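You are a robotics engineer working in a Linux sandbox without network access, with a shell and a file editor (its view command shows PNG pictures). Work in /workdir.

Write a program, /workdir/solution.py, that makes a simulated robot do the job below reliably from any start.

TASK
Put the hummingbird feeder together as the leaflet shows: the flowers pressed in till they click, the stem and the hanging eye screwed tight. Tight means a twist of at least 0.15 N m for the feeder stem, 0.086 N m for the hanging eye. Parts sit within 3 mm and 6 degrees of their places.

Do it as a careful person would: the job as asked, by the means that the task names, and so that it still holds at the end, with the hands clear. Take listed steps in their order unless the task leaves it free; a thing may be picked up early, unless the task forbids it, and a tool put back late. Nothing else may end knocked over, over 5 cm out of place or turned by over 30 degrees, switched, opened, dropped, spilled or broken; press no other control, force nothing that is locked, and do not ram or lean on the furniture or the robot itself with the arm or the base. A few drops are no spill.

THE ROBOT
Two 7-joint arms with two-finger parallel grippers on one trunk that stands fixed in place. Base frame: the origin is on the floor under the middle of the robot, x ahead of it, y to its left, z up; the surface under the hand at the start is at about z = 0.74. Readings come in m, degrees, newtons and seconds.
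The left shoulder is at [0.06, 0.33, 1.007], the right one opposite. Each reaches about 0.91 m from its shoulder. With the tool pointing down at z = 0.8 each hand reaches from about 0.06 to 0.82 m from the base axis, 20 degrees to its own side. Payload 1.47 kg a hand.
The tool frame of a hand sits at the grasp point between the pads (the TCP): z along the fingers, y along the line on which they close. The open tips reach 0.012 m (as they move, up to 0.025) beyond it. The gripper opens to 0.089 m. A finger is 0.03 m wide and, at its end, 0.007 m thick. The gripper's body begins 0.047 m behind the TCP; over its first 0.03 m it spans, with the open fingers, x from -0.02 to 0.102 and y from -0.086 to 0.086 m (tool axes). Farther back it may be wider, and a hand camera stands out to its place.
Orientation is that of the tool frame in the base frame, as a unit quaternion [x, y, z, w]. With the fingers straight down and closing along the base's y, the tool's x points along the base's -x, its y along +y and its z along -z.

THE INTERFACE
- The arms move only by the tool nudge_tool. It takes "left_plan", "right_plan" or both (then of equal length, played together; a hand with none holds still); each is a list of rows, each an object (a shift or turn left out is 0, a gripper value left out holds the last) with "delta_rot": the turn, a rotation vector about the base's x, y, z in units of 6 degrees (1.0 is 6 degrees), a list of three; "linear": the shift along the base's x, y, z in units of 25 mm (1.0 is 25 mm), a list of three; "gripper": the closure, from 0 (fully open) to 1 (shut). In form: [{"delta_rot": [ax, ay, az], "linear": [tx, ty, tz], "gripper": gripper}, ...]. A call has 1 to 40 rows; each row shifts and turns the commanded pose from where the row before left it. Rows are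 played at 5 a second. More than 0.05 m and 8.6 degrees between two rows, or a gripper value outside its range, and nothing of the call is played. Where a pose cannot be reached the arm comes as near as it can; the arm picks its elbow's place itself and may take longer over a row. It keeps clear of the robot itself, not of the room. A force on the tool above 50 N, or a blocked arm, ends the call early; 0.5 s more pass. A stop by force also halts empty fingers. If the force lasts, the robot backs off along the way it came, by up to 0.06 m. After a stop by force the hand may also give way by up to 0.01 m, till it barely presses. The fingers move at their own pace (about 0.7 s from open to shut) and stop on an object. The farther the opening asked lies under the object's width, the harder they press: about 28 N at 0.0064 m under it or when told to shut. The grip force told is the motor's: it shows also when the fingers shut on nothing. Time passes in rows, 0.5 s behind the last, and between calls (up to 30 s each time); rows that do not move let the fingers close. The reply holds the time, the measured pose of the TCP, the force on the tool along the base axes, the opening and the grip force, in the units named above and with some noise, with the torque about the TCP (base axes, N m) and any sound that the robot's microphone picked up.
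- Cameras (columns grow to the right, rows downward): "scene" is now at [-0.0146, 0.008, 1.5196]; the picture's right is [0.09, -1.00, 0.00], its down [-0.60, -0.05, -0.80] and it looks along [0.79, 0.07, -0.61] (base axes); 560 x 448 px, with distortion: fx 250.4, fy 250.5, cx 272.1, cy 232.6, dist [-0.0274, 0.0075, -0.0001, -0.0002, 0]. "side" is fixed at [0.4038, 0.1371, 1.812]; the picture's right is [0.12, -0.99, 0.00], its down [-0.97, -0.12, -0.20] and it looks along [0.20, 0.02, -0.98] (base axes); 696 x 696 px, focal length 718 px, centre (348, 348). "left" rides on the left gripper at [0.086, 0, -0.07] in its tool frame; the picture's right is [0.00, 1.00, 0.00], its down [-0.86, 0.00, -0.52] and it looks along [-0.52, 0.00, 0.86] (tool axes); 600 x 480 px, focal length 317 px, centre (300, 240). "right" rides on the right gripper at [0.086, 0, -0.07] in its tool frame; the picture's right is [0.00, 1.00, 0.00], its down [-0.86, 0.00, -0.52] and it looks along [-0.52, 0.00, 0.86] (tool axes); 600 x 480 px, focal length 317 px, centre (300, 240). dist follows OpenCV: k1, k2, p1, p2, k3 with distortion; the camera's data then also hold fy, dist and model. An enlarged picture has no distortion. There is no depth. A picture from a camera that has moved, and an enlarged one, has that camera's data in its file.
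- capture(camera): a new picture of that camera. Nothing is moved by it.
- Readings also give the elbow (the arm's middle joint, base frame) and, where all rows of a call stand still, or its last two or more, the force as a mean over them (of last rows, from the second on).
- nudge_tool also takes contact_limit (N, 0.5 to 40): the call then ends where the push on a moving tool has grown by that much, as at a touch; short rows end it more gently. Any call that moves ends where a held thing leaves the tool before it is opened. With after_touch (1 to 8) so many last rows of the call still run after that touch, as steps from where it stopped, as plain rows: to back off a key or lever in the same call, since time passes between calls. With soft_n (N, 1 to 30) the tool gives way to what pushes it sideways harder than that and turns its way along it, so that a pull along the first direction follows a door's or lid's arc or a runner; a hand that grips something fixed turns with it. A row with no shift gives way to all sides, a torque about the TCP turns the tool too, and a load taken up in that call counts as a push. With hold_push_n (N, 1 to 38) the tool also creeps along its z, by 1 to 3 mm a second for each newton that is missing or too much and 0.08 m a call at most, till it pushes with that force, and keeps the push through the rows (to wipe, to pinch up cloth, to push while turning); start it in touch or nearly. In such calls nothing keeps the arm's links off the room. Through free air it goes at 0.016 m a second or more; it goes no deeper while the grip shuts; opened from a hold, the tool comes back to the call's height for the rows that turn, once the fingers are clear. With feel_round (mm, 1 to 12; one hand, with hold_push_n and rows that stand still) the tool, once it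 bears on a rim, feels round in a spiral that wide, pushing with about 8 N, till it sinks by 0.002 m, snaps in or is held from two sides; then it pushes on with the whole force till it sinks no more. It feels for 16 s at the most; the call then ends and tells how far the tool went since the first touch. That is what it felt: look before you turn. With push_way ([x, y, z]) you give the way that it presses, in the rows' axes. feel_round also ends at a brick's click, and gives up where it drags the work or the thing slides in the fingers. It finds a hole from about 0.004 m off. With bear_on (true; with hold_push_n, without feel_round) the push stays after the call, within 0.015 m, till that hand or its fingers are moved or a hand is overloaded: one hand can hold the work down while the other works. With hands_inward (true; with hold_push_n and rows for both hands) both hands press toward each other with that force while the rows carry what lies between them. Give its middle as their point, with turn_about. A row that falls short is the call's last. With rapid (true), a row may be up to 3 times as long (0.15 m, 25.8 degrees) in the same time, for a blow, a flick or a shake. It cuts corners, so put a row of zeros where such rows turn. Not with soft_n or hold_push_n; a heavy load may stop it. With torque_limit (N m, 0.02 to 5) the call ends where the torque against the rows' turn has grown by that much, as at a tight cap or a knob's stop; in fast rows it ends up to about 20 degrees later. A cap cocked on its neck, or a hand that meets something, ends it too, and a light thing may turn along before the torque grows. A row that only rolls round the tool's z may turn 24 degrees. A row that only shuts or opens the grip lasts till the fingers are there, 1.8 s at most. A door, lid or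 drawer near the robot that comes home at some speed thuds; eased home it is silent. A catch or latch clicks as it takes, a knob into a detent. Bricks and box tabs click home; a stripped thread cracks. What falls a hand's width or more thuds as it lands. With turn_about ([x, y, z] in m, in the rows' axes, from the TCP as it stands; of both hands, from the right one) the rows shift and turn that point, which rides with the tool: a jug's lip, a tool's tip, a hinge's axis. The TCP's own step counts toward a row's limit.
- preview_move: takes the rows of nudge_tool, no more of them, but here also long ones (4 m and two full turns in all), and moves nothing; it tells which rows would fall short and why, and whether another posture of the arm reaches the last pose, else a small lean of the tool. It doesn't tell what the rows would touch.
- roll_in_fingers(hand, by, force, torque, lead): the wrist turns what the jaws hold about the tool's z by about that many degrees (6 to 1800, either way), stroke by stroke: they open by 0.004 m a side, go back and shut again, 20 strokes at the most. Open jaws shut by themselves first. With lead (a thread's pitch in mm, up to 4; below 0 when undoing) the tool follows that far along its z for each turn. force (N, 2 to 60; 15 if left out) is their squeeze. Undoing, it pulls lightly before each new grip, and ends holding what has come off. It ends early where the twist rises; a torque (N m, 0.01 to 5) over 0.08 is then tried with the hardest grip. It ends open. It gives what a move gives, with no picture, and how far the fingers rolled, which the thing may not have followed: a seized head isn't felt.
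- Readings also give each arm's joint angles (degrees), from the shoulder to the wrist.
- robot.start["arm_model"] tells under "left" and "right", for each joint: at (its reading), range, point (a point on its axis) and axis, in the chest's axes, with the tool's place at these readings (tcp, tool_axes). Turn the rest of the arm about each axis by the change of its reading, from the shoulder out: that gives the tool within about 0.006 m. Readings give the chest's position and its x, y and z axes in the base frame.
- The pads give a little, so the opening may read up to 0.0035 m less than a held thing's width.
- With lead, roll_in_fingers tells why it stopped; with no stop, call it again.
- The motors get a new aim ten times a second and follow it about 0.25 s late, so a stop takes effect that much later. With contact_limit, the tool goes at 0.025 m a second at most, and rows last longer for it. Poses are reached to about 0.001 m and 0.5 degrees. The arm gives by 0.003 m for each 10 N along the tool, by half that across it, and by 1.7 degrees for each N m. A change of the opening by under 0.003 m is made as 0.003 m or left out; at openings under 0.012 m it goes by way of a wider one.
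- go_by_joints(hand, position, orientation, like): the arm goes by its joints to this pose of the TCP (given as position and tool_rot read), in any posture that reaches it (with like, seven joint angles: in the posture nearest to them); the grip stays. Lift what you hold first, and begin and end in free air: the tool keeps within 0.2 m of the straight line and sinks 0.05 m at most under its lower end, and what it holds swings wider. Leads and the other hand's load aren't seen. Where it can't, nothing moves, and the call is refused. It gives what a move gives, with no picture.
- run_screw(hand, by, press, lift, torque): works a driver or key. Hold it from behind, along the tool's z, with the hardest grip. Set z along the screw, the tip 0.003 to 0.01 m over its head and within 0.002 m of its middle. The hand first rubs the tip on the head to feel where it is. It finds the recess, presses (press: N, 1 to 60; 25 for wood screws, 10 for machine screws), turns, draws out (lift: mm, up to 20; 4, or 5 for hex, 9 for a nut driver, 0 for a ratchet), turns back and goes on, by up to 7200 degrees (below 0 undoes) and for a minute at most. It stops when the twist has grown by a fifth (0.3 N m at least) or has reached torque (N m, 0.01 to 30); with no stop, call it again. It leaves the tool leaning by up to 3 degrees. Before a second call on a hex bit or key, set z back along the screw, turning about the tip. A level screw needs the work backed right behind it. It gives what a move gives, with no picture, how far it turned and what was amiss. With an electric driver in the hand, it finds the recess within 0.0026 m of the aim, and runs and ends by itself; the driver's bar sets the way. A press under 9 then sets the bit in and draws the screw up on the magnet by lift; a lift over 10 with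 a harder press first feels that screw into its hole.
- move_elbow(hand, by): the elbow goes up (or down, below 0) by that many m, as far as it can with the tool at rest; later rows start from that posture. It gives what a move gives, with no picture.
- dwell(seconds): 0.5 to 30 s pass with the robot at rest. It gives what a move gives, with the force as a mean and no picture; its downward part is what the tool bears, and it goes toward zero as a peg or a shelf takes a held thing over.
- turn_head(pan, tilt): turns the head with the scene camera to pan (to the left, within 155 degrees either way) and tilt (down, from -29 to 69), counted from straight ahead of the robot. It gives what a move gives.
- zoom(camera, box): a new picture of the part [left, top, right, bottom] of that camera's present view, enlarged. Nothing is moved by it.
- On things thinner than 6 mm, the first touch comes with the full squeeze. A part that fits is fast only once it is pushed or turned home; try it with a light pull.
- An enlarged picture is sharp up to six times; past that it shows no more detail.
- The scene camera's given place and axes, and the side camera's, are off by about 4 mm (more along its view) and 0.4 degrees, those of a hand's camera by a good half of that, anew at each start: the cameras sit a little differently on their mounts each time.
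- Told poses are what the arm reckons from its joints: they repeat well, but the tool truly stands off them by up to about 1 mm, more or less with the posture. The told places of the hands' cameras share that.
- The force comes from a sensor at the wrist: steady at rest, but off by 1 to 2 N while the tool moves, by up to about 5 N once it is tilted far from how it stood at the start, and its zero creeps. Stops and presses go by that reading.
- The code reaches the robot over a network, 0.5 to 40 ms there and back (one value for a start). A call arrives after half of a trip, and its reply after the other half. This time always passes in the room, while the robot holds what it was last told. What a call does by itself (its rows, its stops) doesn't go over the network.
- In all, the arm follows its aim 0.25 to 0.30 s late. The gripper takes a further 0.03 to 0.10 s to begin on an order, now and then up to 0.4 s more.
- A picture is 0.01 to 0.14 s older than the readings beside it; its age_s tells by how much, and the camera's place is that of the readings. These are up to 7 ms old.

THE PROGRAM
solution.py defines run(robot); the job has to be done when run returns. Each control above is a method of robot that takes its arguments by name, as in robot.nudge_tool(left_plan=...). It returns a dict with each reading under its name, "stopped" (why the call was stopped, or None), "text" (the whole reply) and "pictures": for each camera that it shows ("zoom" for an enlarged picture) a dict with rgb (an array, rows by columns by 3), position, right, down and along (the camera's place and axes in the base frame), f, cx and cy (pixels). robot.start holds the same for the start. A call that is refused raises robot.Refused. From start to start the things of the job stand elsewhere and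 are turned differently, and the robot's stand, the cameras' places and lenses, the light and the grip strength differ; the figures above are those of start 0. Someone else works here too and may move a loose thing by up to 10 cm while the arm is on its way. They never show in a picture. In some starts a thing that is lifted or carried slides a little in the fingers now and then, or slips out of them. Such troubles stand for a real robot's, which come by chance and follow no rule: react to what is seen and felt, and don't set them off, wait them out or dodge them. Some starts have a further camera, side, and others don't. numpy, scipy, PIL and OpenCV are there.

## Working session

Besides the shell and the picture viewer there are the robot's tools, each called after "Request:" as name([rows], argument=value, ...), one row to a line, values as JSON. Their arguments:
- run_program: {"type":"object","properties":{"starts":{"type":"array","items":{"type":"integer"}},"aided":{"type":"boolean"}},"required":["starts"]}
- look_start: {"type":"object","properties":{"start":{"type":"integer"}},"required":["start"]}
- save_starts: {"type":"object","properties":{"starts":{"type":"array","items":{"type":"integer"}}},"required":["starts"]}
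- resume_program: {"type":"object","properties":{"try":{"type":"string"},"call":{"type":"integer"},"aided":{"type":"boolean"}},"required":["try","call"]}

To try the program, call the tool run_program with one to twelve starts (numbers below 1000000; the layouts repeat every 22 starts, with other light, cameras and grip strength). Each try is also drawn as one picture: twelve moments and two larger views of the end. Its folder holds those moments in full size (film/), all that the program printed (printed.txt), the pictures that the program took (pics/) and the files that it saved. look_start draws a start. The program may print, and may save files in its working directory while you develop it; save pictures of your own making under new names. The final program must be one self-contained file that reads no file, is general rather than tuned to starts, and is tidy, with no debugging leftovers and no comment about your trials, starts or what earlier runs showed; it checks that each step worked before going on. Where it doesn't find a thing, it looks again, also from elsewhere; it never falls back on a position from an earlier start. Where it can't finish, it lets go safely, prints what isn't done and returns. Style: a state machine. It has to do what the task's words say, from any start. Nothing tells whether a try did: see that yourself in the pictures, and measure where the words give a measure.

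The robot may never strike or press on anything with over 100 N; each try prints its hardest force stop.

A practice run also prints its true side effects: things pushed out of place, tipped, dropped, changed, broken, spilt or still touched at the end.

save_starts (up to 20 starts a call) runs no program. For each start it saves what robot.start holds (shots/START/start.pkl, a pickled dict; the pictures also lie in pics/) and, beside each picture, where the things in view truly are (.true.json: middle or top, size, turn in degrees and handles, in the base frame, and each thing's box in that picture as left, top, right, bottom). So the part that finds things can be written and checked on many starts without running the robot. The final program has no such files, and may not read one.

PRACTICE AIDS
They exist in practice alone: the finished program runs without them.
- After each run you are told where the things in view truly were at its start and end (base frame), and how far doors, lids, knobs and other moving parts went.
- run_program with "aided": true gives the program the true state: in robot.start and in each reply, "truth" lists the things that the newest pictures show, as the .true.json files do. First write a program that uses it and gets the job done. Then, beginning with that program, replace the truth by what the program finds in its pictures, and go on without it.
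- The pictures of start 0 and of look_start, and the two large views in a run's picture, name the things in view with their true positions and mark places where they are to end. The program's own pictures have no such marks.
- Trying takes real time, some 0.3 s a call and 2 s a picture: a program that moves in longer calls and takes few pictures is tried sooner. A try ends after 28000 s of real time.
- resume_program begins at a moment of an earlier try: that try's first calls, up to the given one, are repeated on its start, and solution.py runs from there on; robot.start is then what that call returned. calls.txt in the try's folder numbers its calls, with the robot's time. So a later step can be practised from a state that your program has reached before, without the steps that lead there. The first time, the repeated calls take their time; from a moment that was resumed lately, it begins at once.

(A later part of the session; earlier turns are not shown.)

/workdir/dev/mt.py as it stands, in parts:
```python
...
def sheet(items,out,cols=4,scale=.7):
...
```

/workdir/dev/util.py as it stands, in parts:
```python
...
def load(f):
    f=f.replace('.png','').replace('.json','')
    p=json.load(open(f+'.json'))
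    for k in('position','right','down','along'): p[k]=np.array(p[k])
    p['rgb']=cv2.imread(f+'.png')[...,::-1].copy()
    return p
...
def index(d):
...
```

```bash
cd /workdir; cat dev/motion.py; cat dev/shapes.py
```

```text
import re
from dataclasses import dataclass, field, replace

import cv2
import numpy as np
from scipy.ndimage import gaussian_filter1d
from scipy.spatial.transform import Rotation

MM = 0.001
UP = np.array([0.0, 0.0, 1.0])
TABLE = 0.74
FULL_GAP = 0.0889
PAD_WIDTH = 0.030
SHOULDER = {"left": np.array([0.06, 0.33, 1.007]), "right": np.array([0.06, -0.33, 1.007])}
WRIST_REACH = 0.643
WRIST_BACK, WRIST_ASIDE = 0.247, 0.076


class Setback(Exception):
    """A step did not work; the machine looks again and retries."""


def turn_z(degrees):
    c, s = np.cos(np.radians(degrees)), np.sin(np.radians(degrees))
    return np.array([[c, -s, 0], [s, c, 0], [0, 0, 1]])


def turn_y(degrees):
    c, s = np.cos(np.radians(degrees)), np.sin(np.radians(degrees))
    return np.array([[c, 0, s], [0, 1, 0], [-s, 0, c]])


def bearing(vector):
    return float(np.degrees(np.arctan2(vector[1], vector[0])))


def wrap(degrees, period=360.0):
    return (degrees + period / 2) % period - period / 2


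def apart(a, b):
    return float(np.hypot(a[0] - b[0], a[1] - b[1]))


@dataclass
class Pose:
    at: np.ndarray
    yaw: float
    lean: float = 0.0

    @property
    def axes(self):
        return turn_z(self.yaw) @ turn_y(-self.lean) @ np.diag([1.0, -1.0, -1.0])

    def moved(self, by):
        return Pose(self.at + by, self.yaw, self.lean)


def tip_reach(gap):
    aside = 0.0355 - (FULL_GAP - gap) / 2
    return float(np.sqrt(0.055 ** 2 - aside ** 2)) - 0.030


def wrist_of(side, pose):
    along = pose.axes[:, 2]
    out = pose.at - SHOULDER[side]
    out = out - along * (out @ along)
    return pose.at - WRIST_BACK * along - WRIST_ASIDE * out / np.linalg.norm(out)


def reach_left(side, pose):
    return WRIST_REACH - float(np.linalg.norm(wrist_of(side, pose) - SHOULDER[side]))


def hand_points(gap):
    half, tip = gap / 2 / MM, tip_reach(gap) / MM
    knuckle = (55 + 0.73 * half, -36 - 0.75 * half)
    finger = [(half, tip), (half + 7, tip), (half + 13, tip - 10), (half + 13, tip - 25), (half + 19, tip - 42),
              ((half + 19 + knuckle[0]) / 2, (tip - 42 + knuckle[1]) / 2), knuckle]
    points = [(x, s * y, z) for y, z in finger for s in (-1, 1) for x in (-15, 0, 15)]
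    points += [(x * w, y, z) for z, w in ((-48, 25), (-80, 29), (-115, 34), (-150, 38))
               for x in np.linspace(-1, 1, 5) for y in np.linspace(-52, 52, 8)]
    points += [(x, y, z) for x, z in ((-55, -82), (-55, -122), (50, -108), (63, -100), (76, -78), (96, -64), (112, -86))
               for y in (-16, 0, 16)]
    points += [(48 * np.cos(a), 48 * np.sin(a), z) for a in np.arange(12) * np.pi / 6 for z in (-190, -230, -270)]
    return np.array(points) * MM


class Arm:
    def __init__(self, robot, readings, side):
        self.robot, self.readings, self.side = robot, readings, side

    def call(self, control, **arguments):
        reply = getattr(self.robot, control)(**arguments)
        self.readings.update(reply)
        return reply

    def reading(self, name):
        return np.array(self.readings[f"{self.side}_{name}"])

    @property
    def at(self):
        return self.reading("position")

    @property
    def axes(self):
        return Rotation.from_quat(self.reading("tool_rot")).as_matrix()

    @property
    def gap(self):
        return float(self.reading("finger_gap"))

    def heading(self, point):
        return bearing(point - SHOULDER[self.side])

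    @property
    def pose(self):
        axes = self.axes
        roll = self.reading("joint angles")[6] * (1 if self.side == "left" else -1)
        near = self.heading(self.at) + roll
        yaw = near + wrap(bearing(axes[:, 1]) + 90 - near)
        return Pose(self.at, yaw, float(np.degrees(np.arctan2(axes[2, 0], -axes[2, 2]))))

    def play(self, rows, **options):
        for first in range(0, len(rows), 40):
            reply = self.call("nudge_tool", **{f"{self.side}_plan": rows[first:first + 40]}, **options)
            if reply["stopped"]:
                break
        return reply

    @staticmethod
    def row(shift=(0, 0, 0), turn=(0, 0, 0)):
        return {"linear": [float(v) / 0.025 for v in shift], "delta_rot": [float(v) / 6 for v in turn]}

    def shift(self, by, step=0.02, rest=0, **options):
        count = max(1, int(np.ceil(np.linalg.norm(by) / step)))
        return self.play([self.row(np.asarray(by) / count)] * count + [self.row()] * rest, **options)

    def roll(self, degrees, step=22, **options):
        count = max(1, int(np.ceil(abs(degrees) / step)))
        return self.play([self.row(turn=UP * degrees / count)] * count, **options)

    def follow(self, poses, step=0.035):
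        rows, last, axes = [], self.pose, self.axes
        for goal in poses:
            count = int(np.ceil(max(np.linalg.norm(goal.at - last.at) / step,
                                    np.hypot(goal.yaw - last.yaw, goal.lean - last.lean) / 7.5, 1)))
            for pose in between(last, goal, count):
                turn = Rotation.from_matrix(pose.axes @ axes.T).as_rotvec(degrees=True)
                rows.append(self.row((goal.at - last.at) / count, turn))
                axes = pose.axes
            last = goal
        reply = self.play(rows + [self.row()])
        if reply["stopped"]:
            raise Setback(reply["stopped"])
        if np.linalg.norm(self.at - last.at) > 6 * MM:
            raise Setback(f"the {self.side} hand fell short of its aim")

    def settle(self, point):
        for _ in range(4):
            miss = point - self.at
            if np.hypot(*miss[:2]) < 0.45 * MM and abs(miss[2]) < 0.6 * MM:
                break
            self.shift(0.7 * miss, rest=1)

    def open(self, gap):
        return self.play([{"gripper": float(np.clip(1 - gap / FULL_GAP, 0, 1))}])


def between(a, b, count):
    return [Pose(a.at + (b.at - a.at) * k, a.yaw + (b.yaw - a.yaw) * k, a.lean + (b.lean - a.lean) * k)
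            for k in np.arange(1, count + 1) / count]


def intrusion(points, columns, margin):
    """How far the points would have to rise to clear the columns (rows of x, y, radius, top)."""
    distance = np.linalg.norm(points[:, None, :2] - columns[None, :, :2], axis=2)
    depth = columns[None, :, 3] - points[:, None, 2]
    return float(np.max(depth, where=distance < columns[:, 2] + margin, initial=-1.0))
def lathe(profile, sides=36, petals=0.0):
    """Loops of a turned body from its (radius, height) outline in mm, listed from the bottom outward and up."""
    angle = np.arange(sides) * 2 * np.pi / sides
    radius, height = np.array(profile, float).T[:, :, None]
    radius = radius * (1 - np.reshape(petals, (-1, 1)) * (1 - np.abs(np.cos(2.5 * angle))))
    return np.stack([radius * np.cos(angle), radius * np.sin(angle), height + 0 * angle], axis=2)


def hoop(radius, wire, sides=36):
    angle = np.arange(21) * np.pi / 10
    return lathe(np.c_[radius + wire * np.cos(angle), wire * np.sin(angle)], sides)


def slab(sections):
    """Loops of a bar from its cross-sections (height, half length in x, y from, y to) in mm."""
    loops = [[(half, low, z), (half, high, z), (-half, high, z), (-half, low, z)] for z, half, low, high in sections]
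    loops = np.array(loops, float)
    ends = np.repeat(loops.mean(axis=1, keepdims=True), 4, axis=1)
    return np.concatenate([ends[:1], loops, ends[-1:]])


def unit(vectors):
    return vectors / np.maximum(np.linalg.norm(vectors, axis=-1, keepdims=True), 1e-12)


class Shape:
    """A surface of quads, with sample points along all edges that can show in a picture."""

    def __init__(self, tint, *bodies, spacing=1.5):
        self.tint = tint
        quads, normals, samples = [], [], []
        for loops in bodies:
            beside = np.roll(loops, -1, axis=1)
            normal = unit(np.cross(beside[1:] - loops[:-1], loops[1:] - beside[:-1]))
            quads.append(np.stack([loops[:-1], beside[:-1], beside[1:], loops[1:]], axis=2).reshape(-1, 4, 3))
            normals.append(normal.reshape(-1, 3))
            for edges in ((loops[1:-1], beside[1:-1], normal[:-1], normal[1:]),
                          (loops[:-1], loops[1:], normal, np.roll(normal, 1, axis=1))):
                start, end, one, other = (array.reshape(-1, 3) for array in edges)
                count = np.ceil(np.linalg.norm(end - start, axis=1) / spacing).astype(int)
                edge = np.repeat(np.arange(len(count)), count)
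                share = (np.arange(len(edge)) - (np.cumsum(count) - count)[edge] + 0.5) / count[edge]
                samples.append(np.c_[(start[edge] + (end - start)[edge] * share[:, None]) * MM,
                                     unit(end - start)[edge], one[edge], other[edge]])
        self.quads, self.normals = np.vstack(quads) * MM, np.vstack(normals)
        self.points, self.tangents, self.one, self.other = np.split(np.vstack(samples), 4, axis=1)
        self.sharp = np.sum(self.one * self.other, axis=1) < 0.8
        self.corners = np.unique(self.quads.reshape(-1, 3).round(5), axis=0)


def finger_shape(gap):
    half, tip = gap / 2 / MM + 0.15, tip_reach(gap) / MM - 1.3
    corners = ((37.3, 11.9), (36.4, 14.1), (34.2, 15), (3.1, 15), (0.9, 14.1), (0, 11.9))
    pad = slab([(tip - back, width, half, half + 2.1) for back, width in corners])
    plate = slab([(tip - back, 15, half + 2.1, half + 7.3) for back in (37.3, 0)])
    return Shape("dark", *(body @ turn_z(angle) for body in (pad, plate) for angle in (0, 180)))


HOLES = np.array([turn_z(60 * k) @ [56, 0, 12] for k in range(6)])
HOLE = lathe([(5.6, 0), (4.6, 0), (4.6, -4)], 18)
SHAPES = {
    "basin": Shape("red", lathe([(0, 3.6), (12, 3.6), (8.5, 41), (0, 41)])),
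    "post": Shape("gold", lathe([(4.05, 64), (4.05, 74.4), (3.05, 77.1), (0, 77.1)], 24), spacing=0.7),
    "hole": Shape("red", HOLE),
    "cover": Shape("red", lathe([(0, 0), (89, 0), (89, 10.4), (83, 12), (15.3, 12), (15.3, 29.8), (4.35, 29.8),
                                 (4.35, 12), (0, 12)], 60),
                   hoop(105.6, 2.25, 60) + [0, 0, 9.7], *(HOLE + place for place in HOLES), spacing=4),
    "flower": Shape("gold", lathe([(0, 0), (3, 0), (4.6, 4), (4.6, 12), (13.8, 12.5), (16.3, 19.7), (14.6, 21.9),
                                   (2, 18.3), (2, 18.29), (0, 18.29)], 60, [0, 0, 0, 0, 0.09, 0.18, 0.17, 0, 0, 0])),
    "stem": Shape("gold", lathe([(0, 0), (12.7, 0), (12.7, 16.8), (6.8, 20.7), (6.8, 53), (12, 56.5), (12, 58.7),
                                 (2.72, 58.7), (2.72, 101), (2, 102), (0, 102)])),
    "rod": Shape("gold", lathe([(2.72, 91), (2.72, 101), (2, 102), (0, 102)], 24), spacing=0.7),
    "moat": Shape("red", lathe([(0, 0), (24, 0), (28.1, 25.5), (25, 25.5), (21.5, 2.5), (8, 2.5), (8, 22.5),
                                (3.5, 22.5), (3.5, 2), (0, 2)]), spacing=3),
    "seal": Shape("dark", lathe([(3.65, 0), (10, 0), (10, 7), (4.4, 7), (3.65, 6.3), (3.65, 0)])),
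    "eye": Shape("gold", lathe([(0, 0), (11.1, 0), (11.1, 12.8), (4, 18), (0, 18)]),
                 hoop(14.05, 2.8) @ turn_y(90) @ turn_z(90) + [0, 0, 30]),
}
```

```bash
cd /workdir; cat dev/vision.py; cat dev/util.py dev/dv.py dev/mt.py dev/log.py dev/collect.py
```

```text
@dataclass
class Part:
    shape: Shape
    at: np.ndarray
    axes: np.ndarray = field(default_factory=lambda: np.eye(3))

    def place(self, points):
        return self.at + np.asarray(points) @ self.axes.T

    @property
    def yaw(self):
        return bearing(self.axes[:, 0])

    @property
    def tilt(self):
        return float(np.degrees(np.arccos(np.clip(self.axes[2, 2], -1, 1))))


class Picture:
    def __init__(self, data, offset=0.0):
        self.rgb = data["rgb"]
        self.eye = np.array(data["position"]) + offset
        self.axes = np.array([data["right"], data["down"], data["along"]]).T
        self.focal, self.centre = data["f"], np.array([data["cx"], data["cy"]]) - 0.5
        self.size = np.array(self.rgb.shape[1::-1])
        red, green, blue = cv2.split(cv2.GaussianBlur(self.rgb.astype(np.float32), (0, 0), 0.7))
        self.tints = {"red": 1.5 * (red - green) / (red + green + 20),
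                      "gold": 2.5 * (green - blue) / (green + blue + 30),
                      "dark": -np.sqrt(red + green + blue + 30) / 9}

    def project(self, points):
        local = (points - self.eye) @ self.axes
        return self.centre + self.focal * local[..., :2] / np.maximum(local[..., 2:], 0.01)

    def on_level(self, pixels, height):
        flat = (np.asarray(pixels, float) - self.centre) / self.focal
        ray = flat @ self.axes[:, :2].T + self.axes[:, 2]
        return self.eye + ray * (height - self.eye[2]) / ray[..., 2:]

    def scale(self, point):
        return self.focal / ((point - self.eye) @ self.axes[:, 2])

    def facing(self, part):
        quads = part.place(part.shape.quads) - self.eye
        normals = part.shape.normals @ part.axes.T
        front = np.sum(normals * quads[:, 0], axis=1) < 0
        return quads[front], normals[front]

    def hidden(self, points, parts):
        rays = (points - self.eye).astype(np.float32)
        slack = 1 - 1.2 * MM / np.linalg.norm(rays, axis=1, keepdims=True)
        hidden = np.zeros(len(points), bool)
        for part in parts:
            quads, normals = self.facing(part)
            walls = np.cross(quads, np.roll(quads, -1, axis=1)).astype(np.float32)
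            inside = np.all([rays @ walls[:, k].T <= 0 for k in range(4)], axis=0)
            nearer = np.sum(normals * quads.mean(axis=1), axis=1) > slack * (rays @ normals.T)
            hidden |= np.any(inside & nearer, axis=1)
        return hidden

    def edges(self, part, others=()):
        """The part's visible edge points, their outward directions in the picture, and which are outlines."""
        shape, view = part.shape, (self.eye - part.at) @ part.axes - part.shape.points
        one, other = np.sum(shape.one * view, axis=1) > 0, np.sum(shape.other * view, axis=1) > 0
        chosen = np.flatnonzero((one != other) | (one & other & shape.sharp))
        points = part.place(shape.points[chosen])
        pixels = self.project(points)
        along = unit(self.project(points + MM * shape.tangents[chosen] @ part.axes.T) - pixels)
        across = along[:, ::-1] * [1, -1]
        outward = self.project(points + MM * (shape.one + shape.other)[chosen] @ part.axes.T) - pixels
        across *= np.where(np.sum(across * outward, axis=1) < 0, -1, 1)[:, None]
        keep = np.all((pixels > 4) & (pixels < self.size - 5), axis=1)
        keep[keep] = ~self.hidden(points[keep], [part, *others])
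        return points[keep], across[keep], (one != other)[chosen][keep]

    def evidence(self, tint, pixels, across, outline, step):
        """Edge strength at taps along each edge point's outward direction."""
        taps = (pixels[:, None] + TAPS[:, None] * step * across[:, None]).astype(np.float32)
        own, shade = (gaussian_filter1d(cv2.remap(self.tints[name], taps, None, cv2.INTER_LINEAR,
                                                  borderMode=cv2.BORDER_REPLICATE), 1.2, order=1) * 3
                      for name in (tint, "dark"))
        return np.where(outline[:, None], np.maximum(-own, 0) + 0.3 * np.abs(shade), np.abs(shade))


TAPS = np.arange(-24, 25)


def align(pictures, part, slack, others=(), search=8 * MM):
    """Fits the part's edges to the pictures. slack: doubt in x, y, z (mm) and about x, y, z (degrees).

    Returns the fitted part and the share of its outline that was found in place.
    """
    slack = np.maximum(np.array(slack, float), 1e-4)
    middle = part.shape.corners.mean(axis=0)
    total, support = np.zeros(6), 0.0
    for sweep, span in enumerate((search, search / 3, 0, 0)):
        pivot, tables = part.place(middle), []
        for picture in pictures:
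            points, across, outline = picture.edges(part, others)
            if len(points) < 8:
                continue
            pixels = picture.project(points)
            step = max(span * picture.scale(pivot) / TAPS[-1], 0.5, picture.focal / 2000)
            moves = [MM * axis + 0 * points for axis in np.eye(3)]
            moves += [np.radians(1) * np.cross(axis, points - pivot) for axis in np.eye(3)]
            slopes = np.array([np.sum((picture.project(points + move / 10) - pixels) * across, axis=1)
                               for move in moves]).T * 10 / step
            strength = picture.evidence(part.shape.tint, pixels, across, outline, step)
            guess = np.zeros(len(points))
            if sweep == 0:
                shifts = np.stack(np.meshgrid(TAPS[2:-2], TAPS[2:-2]), axis=-1).reshape(-1, 2)
                shifts = shifts[np.hypot(*shifts.T) < TAPS[-2]]
                taps = np.round(shifts @ across.T).astype(int) - TAPS[0]
                votes = (strength / (strength + 0.2))[np.arange(len(points)), taps].mean(axis=1)
                guess = across @ shifts[np.argmax(votes * (1 - 0.15 * np.sum(shifts ** 2, axis=1) / TAPS[-1] ** 2))]
            tables.append((strength, slopes, guess, outline))
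        if not tables:
            return part, 0.0
        strength, slopes, guess, outline = (np.concatenate(column) for column in zip(*tables))
        for width in (4, 4, 3, 3, 2, 2, 2, 2):
            pull = strength ** 2 * np.exp(-0.5 * ((TAPS - guess[:, None]) / width) ** 2) + 1e-12
            found = pull @ TAPS / pull.sum(axis=1)
            weight = pull.max(axis=1) / (pull.max(axis=1) + 0.1 ** 2)
            weighted = slopes.T * weight * min(1, 60 / len(weight)) / 2
            change = np.linalg.solve(weighted @ slopes + np.diag(slack ** -2), weighted @ found - total / slack ** 2)
            guess = slopes @ change
        total += change
        turn = Rotation.from_rotvec(change[3:], degrees=True).as_matrix()
        part = replace(part, at=pivot + change[:3] * MM + turn @ (part.at - pivot), axes=turn @ part.axes)
        support = float(np.mean((weight > 0.3)[outline] & (np.abs(found - guess) < 1)[outline]))
    return part, support
import json,cv2,numpy as np,sys
sys.path.insert(0,'/workdir')
from mont import mont
def load(f):
    f=f.replace('.png','').replace('.json','')
    p=json.load(open(f+'.json'))
    for k in('position','right','down','along'): p[k]=np.array(p[k])
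    p['rgb']=cv2.imread(f+'.png')[...,::-1].copy()
    return p
def proj(p,X):
    d=np.array(X)-np.array(p['position'])
    z=d@np.array(p['along'])
    return np.stack([p['cx']+p['f']*(d@np.array(p['right']))/z, p['cy']+p['f']*(d@np.array(p['down']))/z],-1)
def sideview(p,xy,half,z0,z1,res=6,grid=5):
    c=np.array([*xy,0.]);d=c-p['position'];d[2]=0;d/=np.linalg.norm(d);e=np.array([d[1],-d[0],0])
    a=np.arange(-half,half,1/res);z=np.arange(z1,z0,-1/res)
    X=c+a[None,:,None]*e/1000+(0.74+z[:,None,None]/1000)*np.array([0,0,1])
    uv=proj(p,X).astype(np.float32)
    im=cv2.remap(p['rgb'][...,::-1].copy(),uv[...,0],uv[...,1],cv2.INTER_CUBIC)
    o=im.copy()
    for g in range(-200,200,grid):
        x=int((g+half)*res);y=int((z1-g)*res)
        cv2.line(o,(x,0),(x,9999),(255,255,255),1);cv2.line(o,(0,y),(9999,y),(255,255,255),1)
    im=cv2.addWeighted(im,.75,o,.25,0)
    for g in range(-200,200,10):
        x=int((g+half)*res);y=int((z1-g)*res)
        cv2.putText(im,str(g),(x-8,12),0,.4,(255,0,0),1);cv2.putText(im,str(g),(0,y+4),0,.4,(255,0,0),1)
    return im
def topview(p,xy,z,half,res=6,grid=5):
    a=np.arange(-half,half,1/res)/1000
    X=np.stack(np.broadcast_arrays(xy[0]-a[:,None],xy[1]-a[None,:],z),-1)
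    uv=proj(p,X).astype(np.float32)
    im=cv2.remap(p['rgb'][...,::-1].copy(),uv[...,0],uv[...,1],cv2.INTER_CUBIC)
    if grid:
        o=im.copy()
        for g in range(-200,200,grid):
            x=int((g+half)*res)
            cv2.line(o,(x,0),(x,9999),(255,255,255),1);cv2.line(o,(0,x),(9999,x),(255,255,255),1)
        im=cv2.addWeighted(im,.8,o,.2,0)
    return im
import glob,pickle,os
def index(d):
    L=pickle.load(open(d+'/log.pkl','rb'))
    fs=sorted((f for f in glob.glob(d+'/pics/*.png') if not os.path.basename(f).startswith('000')),key=lambda f:int(os.path.basename(f).split('_')[0]))
    out=[];rd={};i=0
    for e in L:
        rd.update({k:v for k,v in e.items() if k.startswith(('left_','right_'))})
        if e['call'] in('capture','zoom'):
            if i<len(fs): out.append(dict(file=fs[i],tag=e['tag'],n=e['n'],camera=e['args']['camera'],truth=e.get('truth',[]),rd=dict(rd),args=e['args']))
            i+=1
    return out
from scipy.spatial.transform import Rotation as Rot
def calibrated(p,x):
    p=dict(p); A=np.c_[p['right'],p['down'],p['along']]
    p['position']=p['position']+A@x[:3]*1e-3
    A=A@Rot.from_rotvec(x[3:6],degrees=True).as_matrix()
    p['right'],p['down'],p['along']=A.T; return p
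def onplane(p,uv,z):
    uv=np.array(uv,float); d=p['along']+(uv[...,:1]-p['cx'])/p['f']*p['right']+(uv[...,1:]-p['cy'])/p['f']*p['down']
    return p['position']+d*((z-p['position'][2])/d[...,2:])
import sys; sys.path.insert(0,'/workdir/dev')
from mt import *
for m in ('motion','shapes','vision'): exec(compile(open(f'/workdir/dev/{m}.py').read(),f'dev/{m}.py','exec'))
np.set_printoptions(precision=2,suppress=True,linewidth=200)
def tool(e,p):
    A=np.c_[p['right'],p['down'],p['along']]
    s,c=np.sin(np.radians(CAMT)),np.cos(np.radians(CAMT))
    T=A@np.array([[0,1,0],[-c,0,-s],[-s,0,c]])
    return np.array(e['rd'][e['camera']+'_position']),T
CAMT=31.15
def draw(P,parts,others=(),im=None,k=1,gamma=1):
    if im is None:
        im=cv2.resize(P.rgb[...,::-1],None,fx=k,fy=k,interpolation=cv2.INTER_CUBIC); im=(255*(im/255.)**gamma).astype(np.uint8)
    for part in parts:
        X,n,o=P.edges(part,[q for q in list(parts)+list(others) if q is not part])
        for u,oo in zip((P.project(X)+.5)*k-.5,o): cv2.circle(im,tuple(np.round(u*8).astype(int)),6,(255,255,0) if oo else (255,0,255),-1,cv2.LINE_AA,3)
    return im
def rect(P,origin,a,b,ar,br,res=12,grid=5,gamma=.6):
    "plane origin + s*a (right) + t*b (up), ranges in mm"
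    s=np.arange(ar[0],ar[1],1/res);t=np.arange(br[1],br[0],-1/res)
    X=origin+s[None,:,None]*MM*np.array(a)+t[:,None,None]*MM*np.array(b)
    im=cv2.remap(P.rgb[...,::-1].copy(),P.project(X).astype(np.float32),None,cv2.INTER_CUBIC); im=(255*(im/255.)**gamma).astype(np.uint8); o=im.copy()
    for g in range(-300,300,grid):
        x=int(round((g-ar[0])*res));y=int(round((br[1]-g)*res))
        cv2.line(o,(x,0),(x,9999),(255,255,255),1);cv2.line(o,(0,y),(9999,y),(255,255,255),1)
        cv2.putText(im,str(g),(x-8,28),0,.35,(255,0,0),1);cv2.putText(im,str(g),(0,y+4),0,.35,(255,0,0),1)
    return cv2.addWeighted(im,.75,o,.25,0)
from scipy.spatial import cKDTree
def residuals(P,part,others,span=0):
    X,n,o=P.edges(part,others); u=P.project(X); step=max(span*P.scale(part.at)/24,.5,P.focal/2000)
    S=P.evidence(part.shape.tint,u,n,o,step); pull=S**2*np.exp(-.5*(TAPS/3)**2)+1e-12
    f=pull@TAPS/pull.sum(1)
    for _ in range(2):
        pull=S**2*np.exp(-.5*((TAPS-f[:,None])/2)**2)+1e-12; f=pull@TAPS/pull.sum(1)
    w=pull.max(1)/(pull.max(1)+.01)/(1+(f/2.5)**2)**2
    return X,n,f,w,step
def tune(build,x,cases,rounds=6,sig=1.,span=0):
    "cases: dict(P,part,slack,others,arg)"
    x=np.array(x,float); x0=x.copy(); sig=np.broadcast_to(sig,x.shape)
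    for it in range(rounds):
        H=np.diag(1/sig**2)*10; g=-H@(x-x0); qs=[]; cache={}
        for c in cases:
            key=c.get('arg')
            if key not in cache: cache[key]=(build(x,key),[build(x+1e-4*e,key) for e in np.eye(len(x))])
            sh,ds=cache[key]; P=c['P']
            part,q=align([P],replace(c['part'],shape=sh),c['slack'],c.get('others',()),c.get('search',.006)); c['fit']=part; c['q']=q; qs.append(q)
            X,n,f,w,step=residuals(P,part,c.get('others',()),span if it<rounds-2 else 0)
            if len(X)<8: continue
            idx=cKDTree(sh.points).query((X-part.at)@part.axes)[1]; u=P.project(X)
            A=np.array([np.sum((P.project(X+(d.points[idx]-sh.points[idx])@part.axes.T*1e3)-u)*n,1)*10/step if len(d.points)==len(sh.points) else 0*f for d in ds]).T
            mv=[MM*a+0*X for a in np.eye(3)]+[np.radians(1)*np.cross(a,X-X.mean(0)) for a in np.eye(3)]
            B=np.array([np.sum((P.project(X+m/10)-u)*n,1)*10/step for m in mv]).T
            w=w*min(1,60/len(w))/2; sl=np.maximum(c['slack'],1e-4)
            K=np.linalg.inv((B.T*w)@B+np.diag(1/sl**2)); AB=(A.T*w)@B
            H+=(A.T*w)@A-AB@K@AB.T; g+=(A.T*w)@f-AB@K@((B.T*w)@f)
        x=x+np.linalg.solve(H,g); print(it,'q %.2f'%np.mean(qs),x)
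    print('sd',np.sqrt(np.diag(np.linalg.inv(H))))
    return x
import sys; sys.path.insert(0,'/workdir/dev')
from util import *
def sheet(items,out,cols=4,scale=.7):
    ims=[]
    for im,label in items:
        im=cv2.resize(im,None,fx=scale,fy=scale,interpolation=cv2.INTER_AREA).copy()
        cv2.putText(im,label,(4,14),0,.45,(255,255,255),3);cv2.putText(im,label,(4,14),0,.45,(0,0,0),1); ims.append(im)
    h=max(i.shape[0] for i in ims);w=max(i.shape[1] for i in ims);rows=(len(ims)+cols-1)//cols
    S=np.zeros((rows*h,cols*w,3),np.uint8)
    for k,i in enumerate(ims): S[k//cols*h:k//cols*h+i.shape[0],k%cols*w:k%cols*w+i.shape[1]]=i
    cv2.imwrite(out,S)
if __name__=='__main__':
    I=index(sys.argv[1]); a,b=int(sys.argv[2]),int(sys.argv[3])
    sheet([(cv2.imread(e['file']),f"{k} {e['tag']} {e['camera']}") for k,e in list(enumerate(I))[a:b]],'v/m.png',int(sys.argv[4]) if len(sys.argv)>4 else 4,float(sys.argv[5]) if len(sys.argv)>5 else .7)


import pickle, sys
class Logged:
    def __init__(s, robot):
        s._r = robot; s.start = robot.start; s.Refused = robot.Refused; s.log = []; s.n = 0
    def __getattr__(s, name):
        def f(**k):
            fr = sys._getframe(1); st = []
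            while fr and len(st) < 8: st.append(fr.f_code.co_name); fr = fr.f_back
            r = getattr(s._r, name)(**k); s.n += 1
            e = {a: b for a, b in r.items() if a != 'pictures'}
            e.update(call=name, args=k, stack=st, n=s.n, tag=getattr(Logged, 'tag', None))
            s.log.append(e)
            return r
        return f
    def save(s): pickle.dump(s.log, open('log.pkl', 'wb'))
def run(robot):
    r=Logged(robot)
    try:
        j=J(r); j.survey()
        for a,p in((j.L,[.62,.25,.95]),(j.R,[.62,-.15,.95])):
            a.open(.044); p=np.array(p); j.travel(a,Pose(p,a.heading(p),25)); j.shot(a,a.at+a.axes[:,2]*.005,.075,'fingers')
            Logged.tag='wide'; r.capture(camera=a.side); Logged.tag=None
            j.travel(a,PARK[a.side]); j.shot(a,a.at+a.axes[:,2]*.005,.075,'fingerspark')
    finally: r.save()
    print(' '*2500)
```

```bash
cd /workdir; cat dev/aided.py; for s in 22 23 28 30 32 33 35 36 37 39 41 43; do mkdir -p data/s$s; cp -r runs/014_start$s/pics runs/014_start$s/log.pkl data/s$s/; done; ls data/s22/pics; du -sh data runs
```

```text
# kind: width, grip height, floor, radius, height
P={'cover':(30,22,15,110,30),'flower':(31,18.5,14.5,16,22),'stem':(24,57.5,44,13,102),'moat':(56,24,13,28,26),'seal':(20,5.5,1.8,10,8),'eye':(36,31,21,18,49),'basin':(20,36,28,85,77),'block':(0,0,0,0,18)}
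PARK={'left':Pose(np.array([.36,.62,.97]),30),'right':Pose(np.array([.42,-.45,.97]),0)}
class J:
    def __init__(s,robot):
        s.r=robot; s.rd=dict(robot.start); s.L=Arm(robot,s.rd,'left'); s.R=Arm(robot,s.rd,'right'); s.w={}; s.upd(robot.start)
    def upd(s,r):
        new={}
        for t in r.get('truth',[]):
            k=t['name'].split()[-1]
            if k in P: new.setdefault(k,[]).append(dict(kind=k,at=np.array(t['centre'][:2]+[t['foot_top_z'][0]]),yaw=t['yaw'],tilt=t['tilt']))
        s.seen=new
        for k in new:
            if k!='flower' or len(new[k])==6: s.w[k]=new[k]
    def cols(s,skip=None):
        c=[[.96,y,.03,.80] for y in np.arange(-.08,.35,.03)]
        for k,l in s.w.items():
            for t in l:
                if skip is not None and k==skip['kind'] and (k!='flower' or apart(t['at'],skip['at'])<.02): continue
                if k=='flower' and t['at'][2]>.78: continue
                if k=='block': c+=[[*(t['at']+turn_z(t['yaw'])@[x,y,0])[:2],.036,.758] for x in(-.064,0,.064) for y in(-.032,.032)]
                elif k=='basin': c+=[[*t['at'][:2],.085,.782],[*t['at'][:2],.01,.817]]
                elif k=='cover': c+=[[*t['at'][:2],.11,t['at'][2]+.012],[*t['at'][:2],.015,t['at'][2]+.03]]
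                else: c.append([*t['at'][:2],P[k][3]*MM,t['at'][2]+P[k][4]*MM])
        return np.array(c)
    def zoom(s,cam,pic,X,size):
        d=X-pic['position'];z=d@pic['along'];u=pic['cx']+pic['f']*(d@pic['right'])/z;v=pic['cy']+pic['f']*(d@pic['down'])/z
        H,W=pic['rgb'].shape[:2]; hh=min(max(size*pic['f']/z/2,H/12),H/2); hw=hh*W/H
        u=np.clip(u,hw,W-hw);v=np.clip(v,hh,H-hh)
        r=s.r.zoom(camera=cam,box=[int(round(x)) for x in (u-hw,v-hh,u+hw,v+hh)]); s.upd(r)
    def shot(s,a,X,size,tag):
        Logged.tag=tag; A=a.axes; p=dict(s.r.start['pictures'][a.side])
        p.update(position=a.at+A@[.086,0,-.07],right=A[:,1],down=A@[-.856,0,-.517],along=A@[-.517,0,.856])
        s.zoom(a.side,p,X,size); Logged.tag=None
    def travel(s,a,goal,skip=None,load=None):
        pts=hand_points(a.gap)
        if load is not None: pts=np.vstack([pts,load])
        st=a.pose; c=s.cols(skip)
        for z in np.arange(min(st.at[2],goal.at[2]),1.1,.01):
            ends=[q.moved(UP*max(0,z-q.at[2])) for q in(st,goal)]
            for q in ends:
                while reach_left(a.side,q)<-.002: q.at=q.at-.002*turn_z(a.heading(q.at))[:,0]
            Ws=[q.at+pts@q.axes.T for q in [ends[0]]+between(*ends,24)]
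            if all(max(intrusion(W,c,.010),TABLE-W[:,2].min())<-.010 for W in Ws): break
        a.follow(ends+[goal],.035 if load is None else .02)
    def survey(s):
        for a in (s.L,s.R):
            if np.linalg.norm(a.at-PARK[a.side].at)>.01: s.travel(a,PARK[a.side])
        s.r.turn_head(pan=8,tilt=48); Logged.tag='survey'
        r=s.r.capture(camera='scene');p=r['pictures']['scene']
        s.zoom('scene',p,np.array([.7,-.08,.74]),.5);s.zoom('scene',p,np.array([.7,.35,.74]),.5); s.upd(r); Logged.tag=None
    def grip_pose(s,t,yaw,lean,width=None):
        w,gz,fz=np.array(P[t['kind']][:3])*MM
        if width: w=width
        H=gz-fz; th=np.radians(max(abs(lean),.01)); sg=1 if lean>=0 else -1
        lo=-H*np.tan(th); hi=min(H/np.tan(th),PAD_WIDTH/np.cos(th)+lo)
        q=Pose(np.zeros(3),yaw,lean)
        q.at=t['at']+UP*fz-sg*turn_z(yaw)[:,0]*(lo+hi)/2-q.axes@[-sg*PAD_WIDTH/2,0,tip_reach(w)]
        return q
    def plan(s,a,t,leans,flat=False):
        best=None;c=s.cols(t);hd=a.heading(t['at']);gap=(P[t['kind']][0]+14)*MM;pts=hand_points(gap)
        yaws=hd+np.arange(-120,121,10)
        if flat: yaws=[hd+wrap(t['yaw']-hd+k) for k in(0,180) if abs(wrap(t['yaw']-hd+k))<=120]
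        for lean in leans:
            for yaw in yaws:
                q=s.grip_pose(t,yaw,lean); rl=min(reach_left(a.side,q),reach_left(a.side,q.moved(UP*.06)))
                if rl<0: continue
                W=q.at+pts@q.axes.T
                ok=[m for m in(.003,.008,.016) if intrusion(W,c,m)<0]
                if not ok: continue
                cost=abs(lean)+.03*abs(yaw-hd)+(3-len(ok))*8+max(0,.015-rl)*500
                if t['kind']=='eye' and not flat: cost+=abs(wrap(yaw-t['yaw'],90))
                if best is None or cost<best[0]: best=(cost,q)
    def near(s,t):
        l=s.seen.get(t['kind'])
        if not l: raise Setback('not seen')
        return min(l,key=lambda u:np.linalg.norm(u['at']-t['at']))
    def pick(s,a,t,q):
        k=t['kind']; h=P[k][4]*MM; size=max(2.6*P[k][3]*MM,h*1.2,.06)
        a.open((P[k][0]+14)*MM)
        s.travel(a,q.moved(UP*(h-P[k][2]*MM+.02)))
        s.shot(a,t['at']+UP*h/2,size,'pre '+k); u=s.near(t)
        if np.linalg.norm(u['at']-t['at'])>.003: print('MOVED',k,t['at'],u['at'],s.r.n); raise Setback('moved')
        a.follow([q.moved(UP*.004)],.015); a.settle(q.at+UP*.004)
        r=a.shift(q.at-a.at,.002,1,contact_limit=4)
        a.open(0); print(k,a.side,'grip',round(q.yaw),q.lean,a.gap,a.reading('contact_force'),r['stopped'],a.reading('joint angles'))
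        s.shot(a,t['at']+UP*h/2,size,'gripped '+k); u=s.near(t)
        if a.gap<.003: print('EMPTY',t,u); raise Setback('empty')
        off=a.axes.T@(u['at']-a.at); ang=np.arange(24)*np.pi/12
        load=off+(np.c_[np.cos(ang),np.sin(ang),0*ang]*P[k][3]*MM)@a.axes
        return off,load,size
    def held(s,a,t,off,size):
        k=t['kind'];e=a.at+a.axes@off
        s.shot(a,e+UP*P[k][4]*MM/2,size,'held '+k); u=s.near(dict(t,at=e)); o=a.axes.T@(u['at']-a.at)
        if np.linalg.norm(o-off)>.0018 or u['tilt']>1: print('SLID',k,np.round((o-off)/MM,1),u['tilt'],a.gap,s.r.n); return o
        return off
    def relay(s,t):
        opts=[(q.lean,a.side,a,q) for a in(s.L,s.R) for q in [s.plan(a,t,range(0,61,4))] if q]
        if not opts: raise Setback('no grip')
        _,_,a,q=min(opts); o=s.L if a is s.R else s.R
        if np.linalg.norm(o.at-PARK[o.side].at)>.01: s.travel(o,PARK[o.side])
        c=s.cols(t);best=None
        for x in np.arange(.53,.75,.01):
            for y in np.arange(-.2,.3,.01):
                p=np.array([x,y,TABLE]); free=np.min(np.hypot(c[:,0]-x,c[:,1]-y)-c[:,2])-P[t['kind']][3]*MM
                if free<.012 or apart(p,SHOULDER['left'])>.685: continue
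                g=s.grip_pose(dict(t,at=p),a.heading(p),q.lean)
                if reach_left(a.side,g)<0.003 or intrusion(g.at+hand_points((P[t['kind']][0]+14)*MM)@g.axes.T,c,.006)>0: continue
                cost=apart(p,t['at'])-5*min(free,.04)
                if best is None or cost<best[0]: best=(cost,g,p)
        if best is None: raise Setback('no spot')
        off,load,size=s.pick(a,t,q); g=best[1]
        s.travel(a,g.moved(UP*.012),t,load); s.held(a,t,off,size)
        r=a.shift(-UP*.02,.002,contact_limit=2.5); print('  staged',best[2],np.round((a.at-g.at)/MM,1),a.reading('joint angles'))
        a.open((P[t['kind']][0]+14)*MM); a.shift(UP*(P[t['kind']][4]-P[t['kind']][2]+20)*MM)
        s.shot(a,best[2],size,'staged '+t['kind'])
        if a is s.R: s.travel(a,PARK['right'])
    def screw(s,a,tight,axis):
        total=0; z=a.at[2]; g=a.gap; hd=a.heading(a.at); done=False
        for i in range(14):
            y0=a.pose.yaw
            a.play([a.row()]*3,hold_push_n=3)
            r=a.roll(hd-90-y0,15,hold_push_n=3,torque_limit=.065)
            print('  stroke',round(total+y0-a.pose.yaw),a.at,a.reading('contact_force'),a.reading('torque'),bool(r['stopped']))
            if r['stopped'] and total+y0-a.pose.yaw>500:
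                a.play([a.row(-.002/8*turn_z(hd)[:,0])]*8,hold_push_n=16); tq=[]
                for i in range(14):
                    a.roll(-3); tq.append(float(a.reading('torque')[2]))
                    if tq[-1]>=tight: done=True; break
                print('  twist',tq,a.reading('contact_force'),'call',s.r.n)
                a.shift(UP*.005)
            total+=y0-a.pose.yaw
            a.open(g+.014 if g>.015 or done else .048)
            if done: break
            a.roll(180); a.settle(np.r_[axis[:2],z-total/360*.0015]); a.open(0)
        a.shift(UP*.05-.005*turn_z(hd)[:,0])
    def fit(s,k,n):
        a=s.L
        if k=='flower':
            t=min([f for f in s.w[k] if f['at'][2]<.76],key=lambda f:apart(f['at'],SHOULDER['left'])+f['tilt'],default=None)
            if t is None: return
        else: t=s.w[k][0]
        if t['tilt']>10:
            print('TIPPED',t)
            if k=='flower': s.w[k].remove(t)
            return
        q=s.plan(a,t,range(0,37,3) if k in('flower','cover') else [0],k=='eye')
        if q is None:
            s.relay(t); t=s.w[k][0]; q=s.plan(a,t,[0],k=='eye')
            if q is None: raise Setback('no grip after relay')
        off,load,size=s.pick(a,t,q)
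        def seat():
            b=s.w['basin'][0]['at']; c=s.w['cover'][0]
            if k=='flower': return c['at']+turn_z(c['yaw']+60*n)@[.056,0,0]
            return np.r_[b[:2],{'cover':.774,'stem':.808,'moat':.863,'seal':.885,'eye':.897}[k]]
        entry={'cover':.035,'flower':.012,'stem':.009,'moat':.043,'seal':.021,'eye':.009}[k]
        p=seat(); g=Pose(p,a.heading(p)+(90 if k in('stem','eye') else np.clip(q.yaw-a.heading(p),-60,60)),q.lean); g.at=p-g.axes@off
        s.travel(a,g.moved(UP*(entry+.014)),t,load)
        s.shot(a,s.w['basin'][0]['at']+UP*.05,.4,'over '+k)
        if np.linalg.norm(seat()-p)>.003: print('TARGET MOVED',p,seat())
        p=seat(); off=s.held(a,t,off,size); g.at=p-g.axes@off
        a.follow([g.moved(UP*(entry+.014)),g.moved(UP*(entry+.003))],.01); a.settle(g.at+UP*(entry+.003))
        r=a.shift(-UP*(entry+.012),.003,contact_limit=3); print('  down',np.round((a.at-g.at)/MM,1),(r['stopped'] or '')[30:70],a.reading('contact_force'),'call',s.r.n)
        if k=='flower':
            if 'heard' not in r:
                r=a.play([a.row(-.0025/8*turn_z(a.heading(p))[:,0])]*8,hold_push_n=20); print('  press',np.round((a.at-g.at)/MM,1),r.get('heard'),a.reading('contact_force'))
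                a.shift(UP*.008)
        if k in('stem','eye'): s.screw(a,.24 if k=='stem' else .15,g.at)
        else:
            a.open(a.gap+.007); a.shift(UP*.04)
        s.shot(a,s.w['basin'][0]['at']+UP*.05,.4,'after '+k); print('  ->',s.near(dict(t,at=p)),np.round(p,4))
        if k!='flower' or n==5: s.shot(a,np.r_[s.w['basin'][0]['at'][:2],.81 if k in('cover','flower') else .89],.07,'afterzoom '+k)
        if k=='flower': s.w[k]=[f for f in s.w[k] if apart(f['at'],t['at'])>.02 and f['at'][2]<.78]
    def go(s):
        s.survey()
        for a in(s.R,s.L):
            b=s.w['block'][0]['at']; hd=a.heading(b); u=turn_z(hd)[:,0]
            c=b-u*max(0,apart(b,SHOULDER[a.side])-.68)
            for dy,lean,z,back in((-100,0,.13,0),(0,30,.12,.05),(0,0,.17,0),(100,0,.13,0)):
                s.travel(a,Pose(c+UP*z-u*back,hd+dy,lean)); a.play([a.row()]); Logged.tag='calib'; s.upd(s.r.capture(camera=a.side)); Logged.tag=None
            if a is s.R: s.travel(a,PARK['right'])
        for k,n in [('cover',0)]+[('flower',i) for i in range(6)]+[(k,0) for k in('stem','moat','seal','eye')]:
            for attempt in range(3):
                try: s.fit(k,n); break
                except Setback as e:
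                    print('SETBACK',k,e,'call',s.r.n,s.rd.get('heard'))
                    for a in(s.L,s.R):
                        if a.at[2]<.96: a.open(min(a.gap+.02,.08)); a.shift(UP*.05); s.shot(a,a.at-UP*.1,.5,'setback')
                    s.survey(); print([(t['at'].tolist(),t['tilt']) for t in s.w[k]])
            else: return
def run(robot):
    r=Logged(robot)
    try: J(r).go()
    except StopIteration: pass
    finally: r.save()
    print(' '*2500)
000_left.json
000_left.png
000_right.json
000_right.png
000_scene.json
000_scene.png
000_side.json
000_side.png
006_scene.json
006_scene.png
007_zoom.json
007_zoom.png
008_zoom.json
008_zoom.png
011_zoom.json
011_zoom.png
012_left.json
012_left.png
015_zoom.json
015_zoom.png
018_zoom.json
018_zoom.png
019_right.json
019_right.png
022_zoom.json
022_zoom.png
256M	data
363M	runs
```

```bash
cd /workdir; cat > dev/t7.py <<'E'
from dv import *
items=[]
for s in (22,23,28,30,32,33,35,36,37,39,41,43):
    I=index(f'data/s{s}')
    items.append((cv2.imread(I[0]['file']),str(s)))
sheet(items,'v/m.png',3,1)
I=index('data/s22')
for e in I: print(e['file'],e['tag'],e['camera'],e['args'],load(e['file'])['rgb'].shape)
import pprint; pprint.pprint(I[0]['truth'])
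E
python dev/t7.py
```

```text
data/s22/pics/006_scene.png survey scene {'camera': 'scene'} (448, 560, 3)
data/s22/pics/007_zoom.png survey scene {'camera': 'scene', 'box': [240, 163, 405, 296]} (445, 560, 3)
data/s22/pics/008_zoom.png survey scene {'camera': 'scene', 'box': [132, 155, 292, 282]} (445, 560, 3)
data/s22/pics/011_zoom.png fingers left {'camera': 'left', 'box': [163, 232, 437, 451]} (480, 600, 3)
data/s22/pics/012_left.png wide left {'camera': 'left'} (480, 600, 3)
data/s22/pics/015_zoom.png fingerspark left {'camera': 'left', 'box': [163, 232, 437, 451]} (480, 600, 3)
data/s22/pics/018_zoom.png fingers right {'camera': 'right', 'box': [163, 232, 437, 451]} (480, 600, 3)
data/s22/pics/019_right.png wide right {'camera': 'right'} (480, 600, 3)
data/s22/pics/022_zoom.png fingerspark right {'camera': 'right', 'box': [163, 232, 437, 451]} (480, 600, 3)
[{'centre': [0.663, 0.133, 0.778],
  'foot_top_z': [0.74, 0.817],
  'name': 'feeder basin',
  'size': [0.17, 0.17, 0.077],
  'tilt': 0,
  'yaw': -88.0},
 {'centre': [0.654, 0.436, 0.755],
  'foot_top_z': [0.74, 0.77],
  'name': 'feeder cover',
  'size': [0.219, 0.219, 0.03],
  'tilt': 0,
  'yaw': -80.0},
 {'centre': [0.813, -0.096, 0.753],
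  'foot_top_z': [0.74, 0.766],
  'name': 'ant moat',
  'size': [0.056, 0.056, 0.026],
  'tilt': 0,
  'yaw': -86.0},
 {'centre': [0.705, -0.142, 0.744],
  'foot_top_z': [0.74, 0.748],
  'name': 'moat seal',
  'size': [0.02, 0.02, 0.008],
  'tilt': 0,
  'yaw': -108.0},
 {'centre': [0.565, -0.013, 0.757],
  'foot_top_z': [0.746, 0.768],
  'name': 'feeder flower',
  'size': [0.03, 0.03, 0.022],
  'tilt': 0,
  'yaw': -83.0},
 {'centre': [0.573, -0.077, 0.757],
  'foot_top_z': [0.746, 0.768],
  'name': 'feeder flower',
  'size': [0.03, 0.03, 0.022],
  'tilt': 0,
  'yaw': -83.0},
 {'centre': [0.58, -0.14, 0.757],
  'foot_top_z': [0.746, 0.768],
  'name': 'feeder flower',
  'size': [0.03, 0.03, 0.022],
  'tilt': 0,
  'yaw': -83.0},
 {'centre': [0.629, -0.006, 0.757],
  'foot_top_z': [0.746, 0.768],
  'name': 'feeder flower',
  'size': [0.03, 0.03, 0.022],
  'tilt': 0,
  'yaw': -83.0},
 {'centre': [0.636, -0.069, 0.757],
  'foot_top_z': [0.746, 0.768],
  'name': 'feeder flower',
  'size': [0.03, 0.03, 0.022],
  'tilt': 0,
  'yaw': -83.0},
 {'centre': [0.644, -0.133, 0.757],
  'foot_top_z': [0.746, 0.768],
  'name': 'feeder flower',
  'size': [0.03, 0.03, 0.022],
  'tilt': 0,
  'yaw': -83.0},
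 {'centre': [0.804, 0.016, 0.791],
  'foot_top_z': [0.74, 0.842],
  'name': 'feeder stem',
  'size': [0.026, 0.026, 0.102],
  'tilt': 0,
  'yaw': -55.0},
 {'centre': [0.814, -0.166, 0.764],
  'foot_top_z': [0.74, 0.789],
  'name': 'hanging eye',
  'size': [0.036, 0.022, 0.049],
  'tilt': 0,
  'yaw': -123.0}]
```

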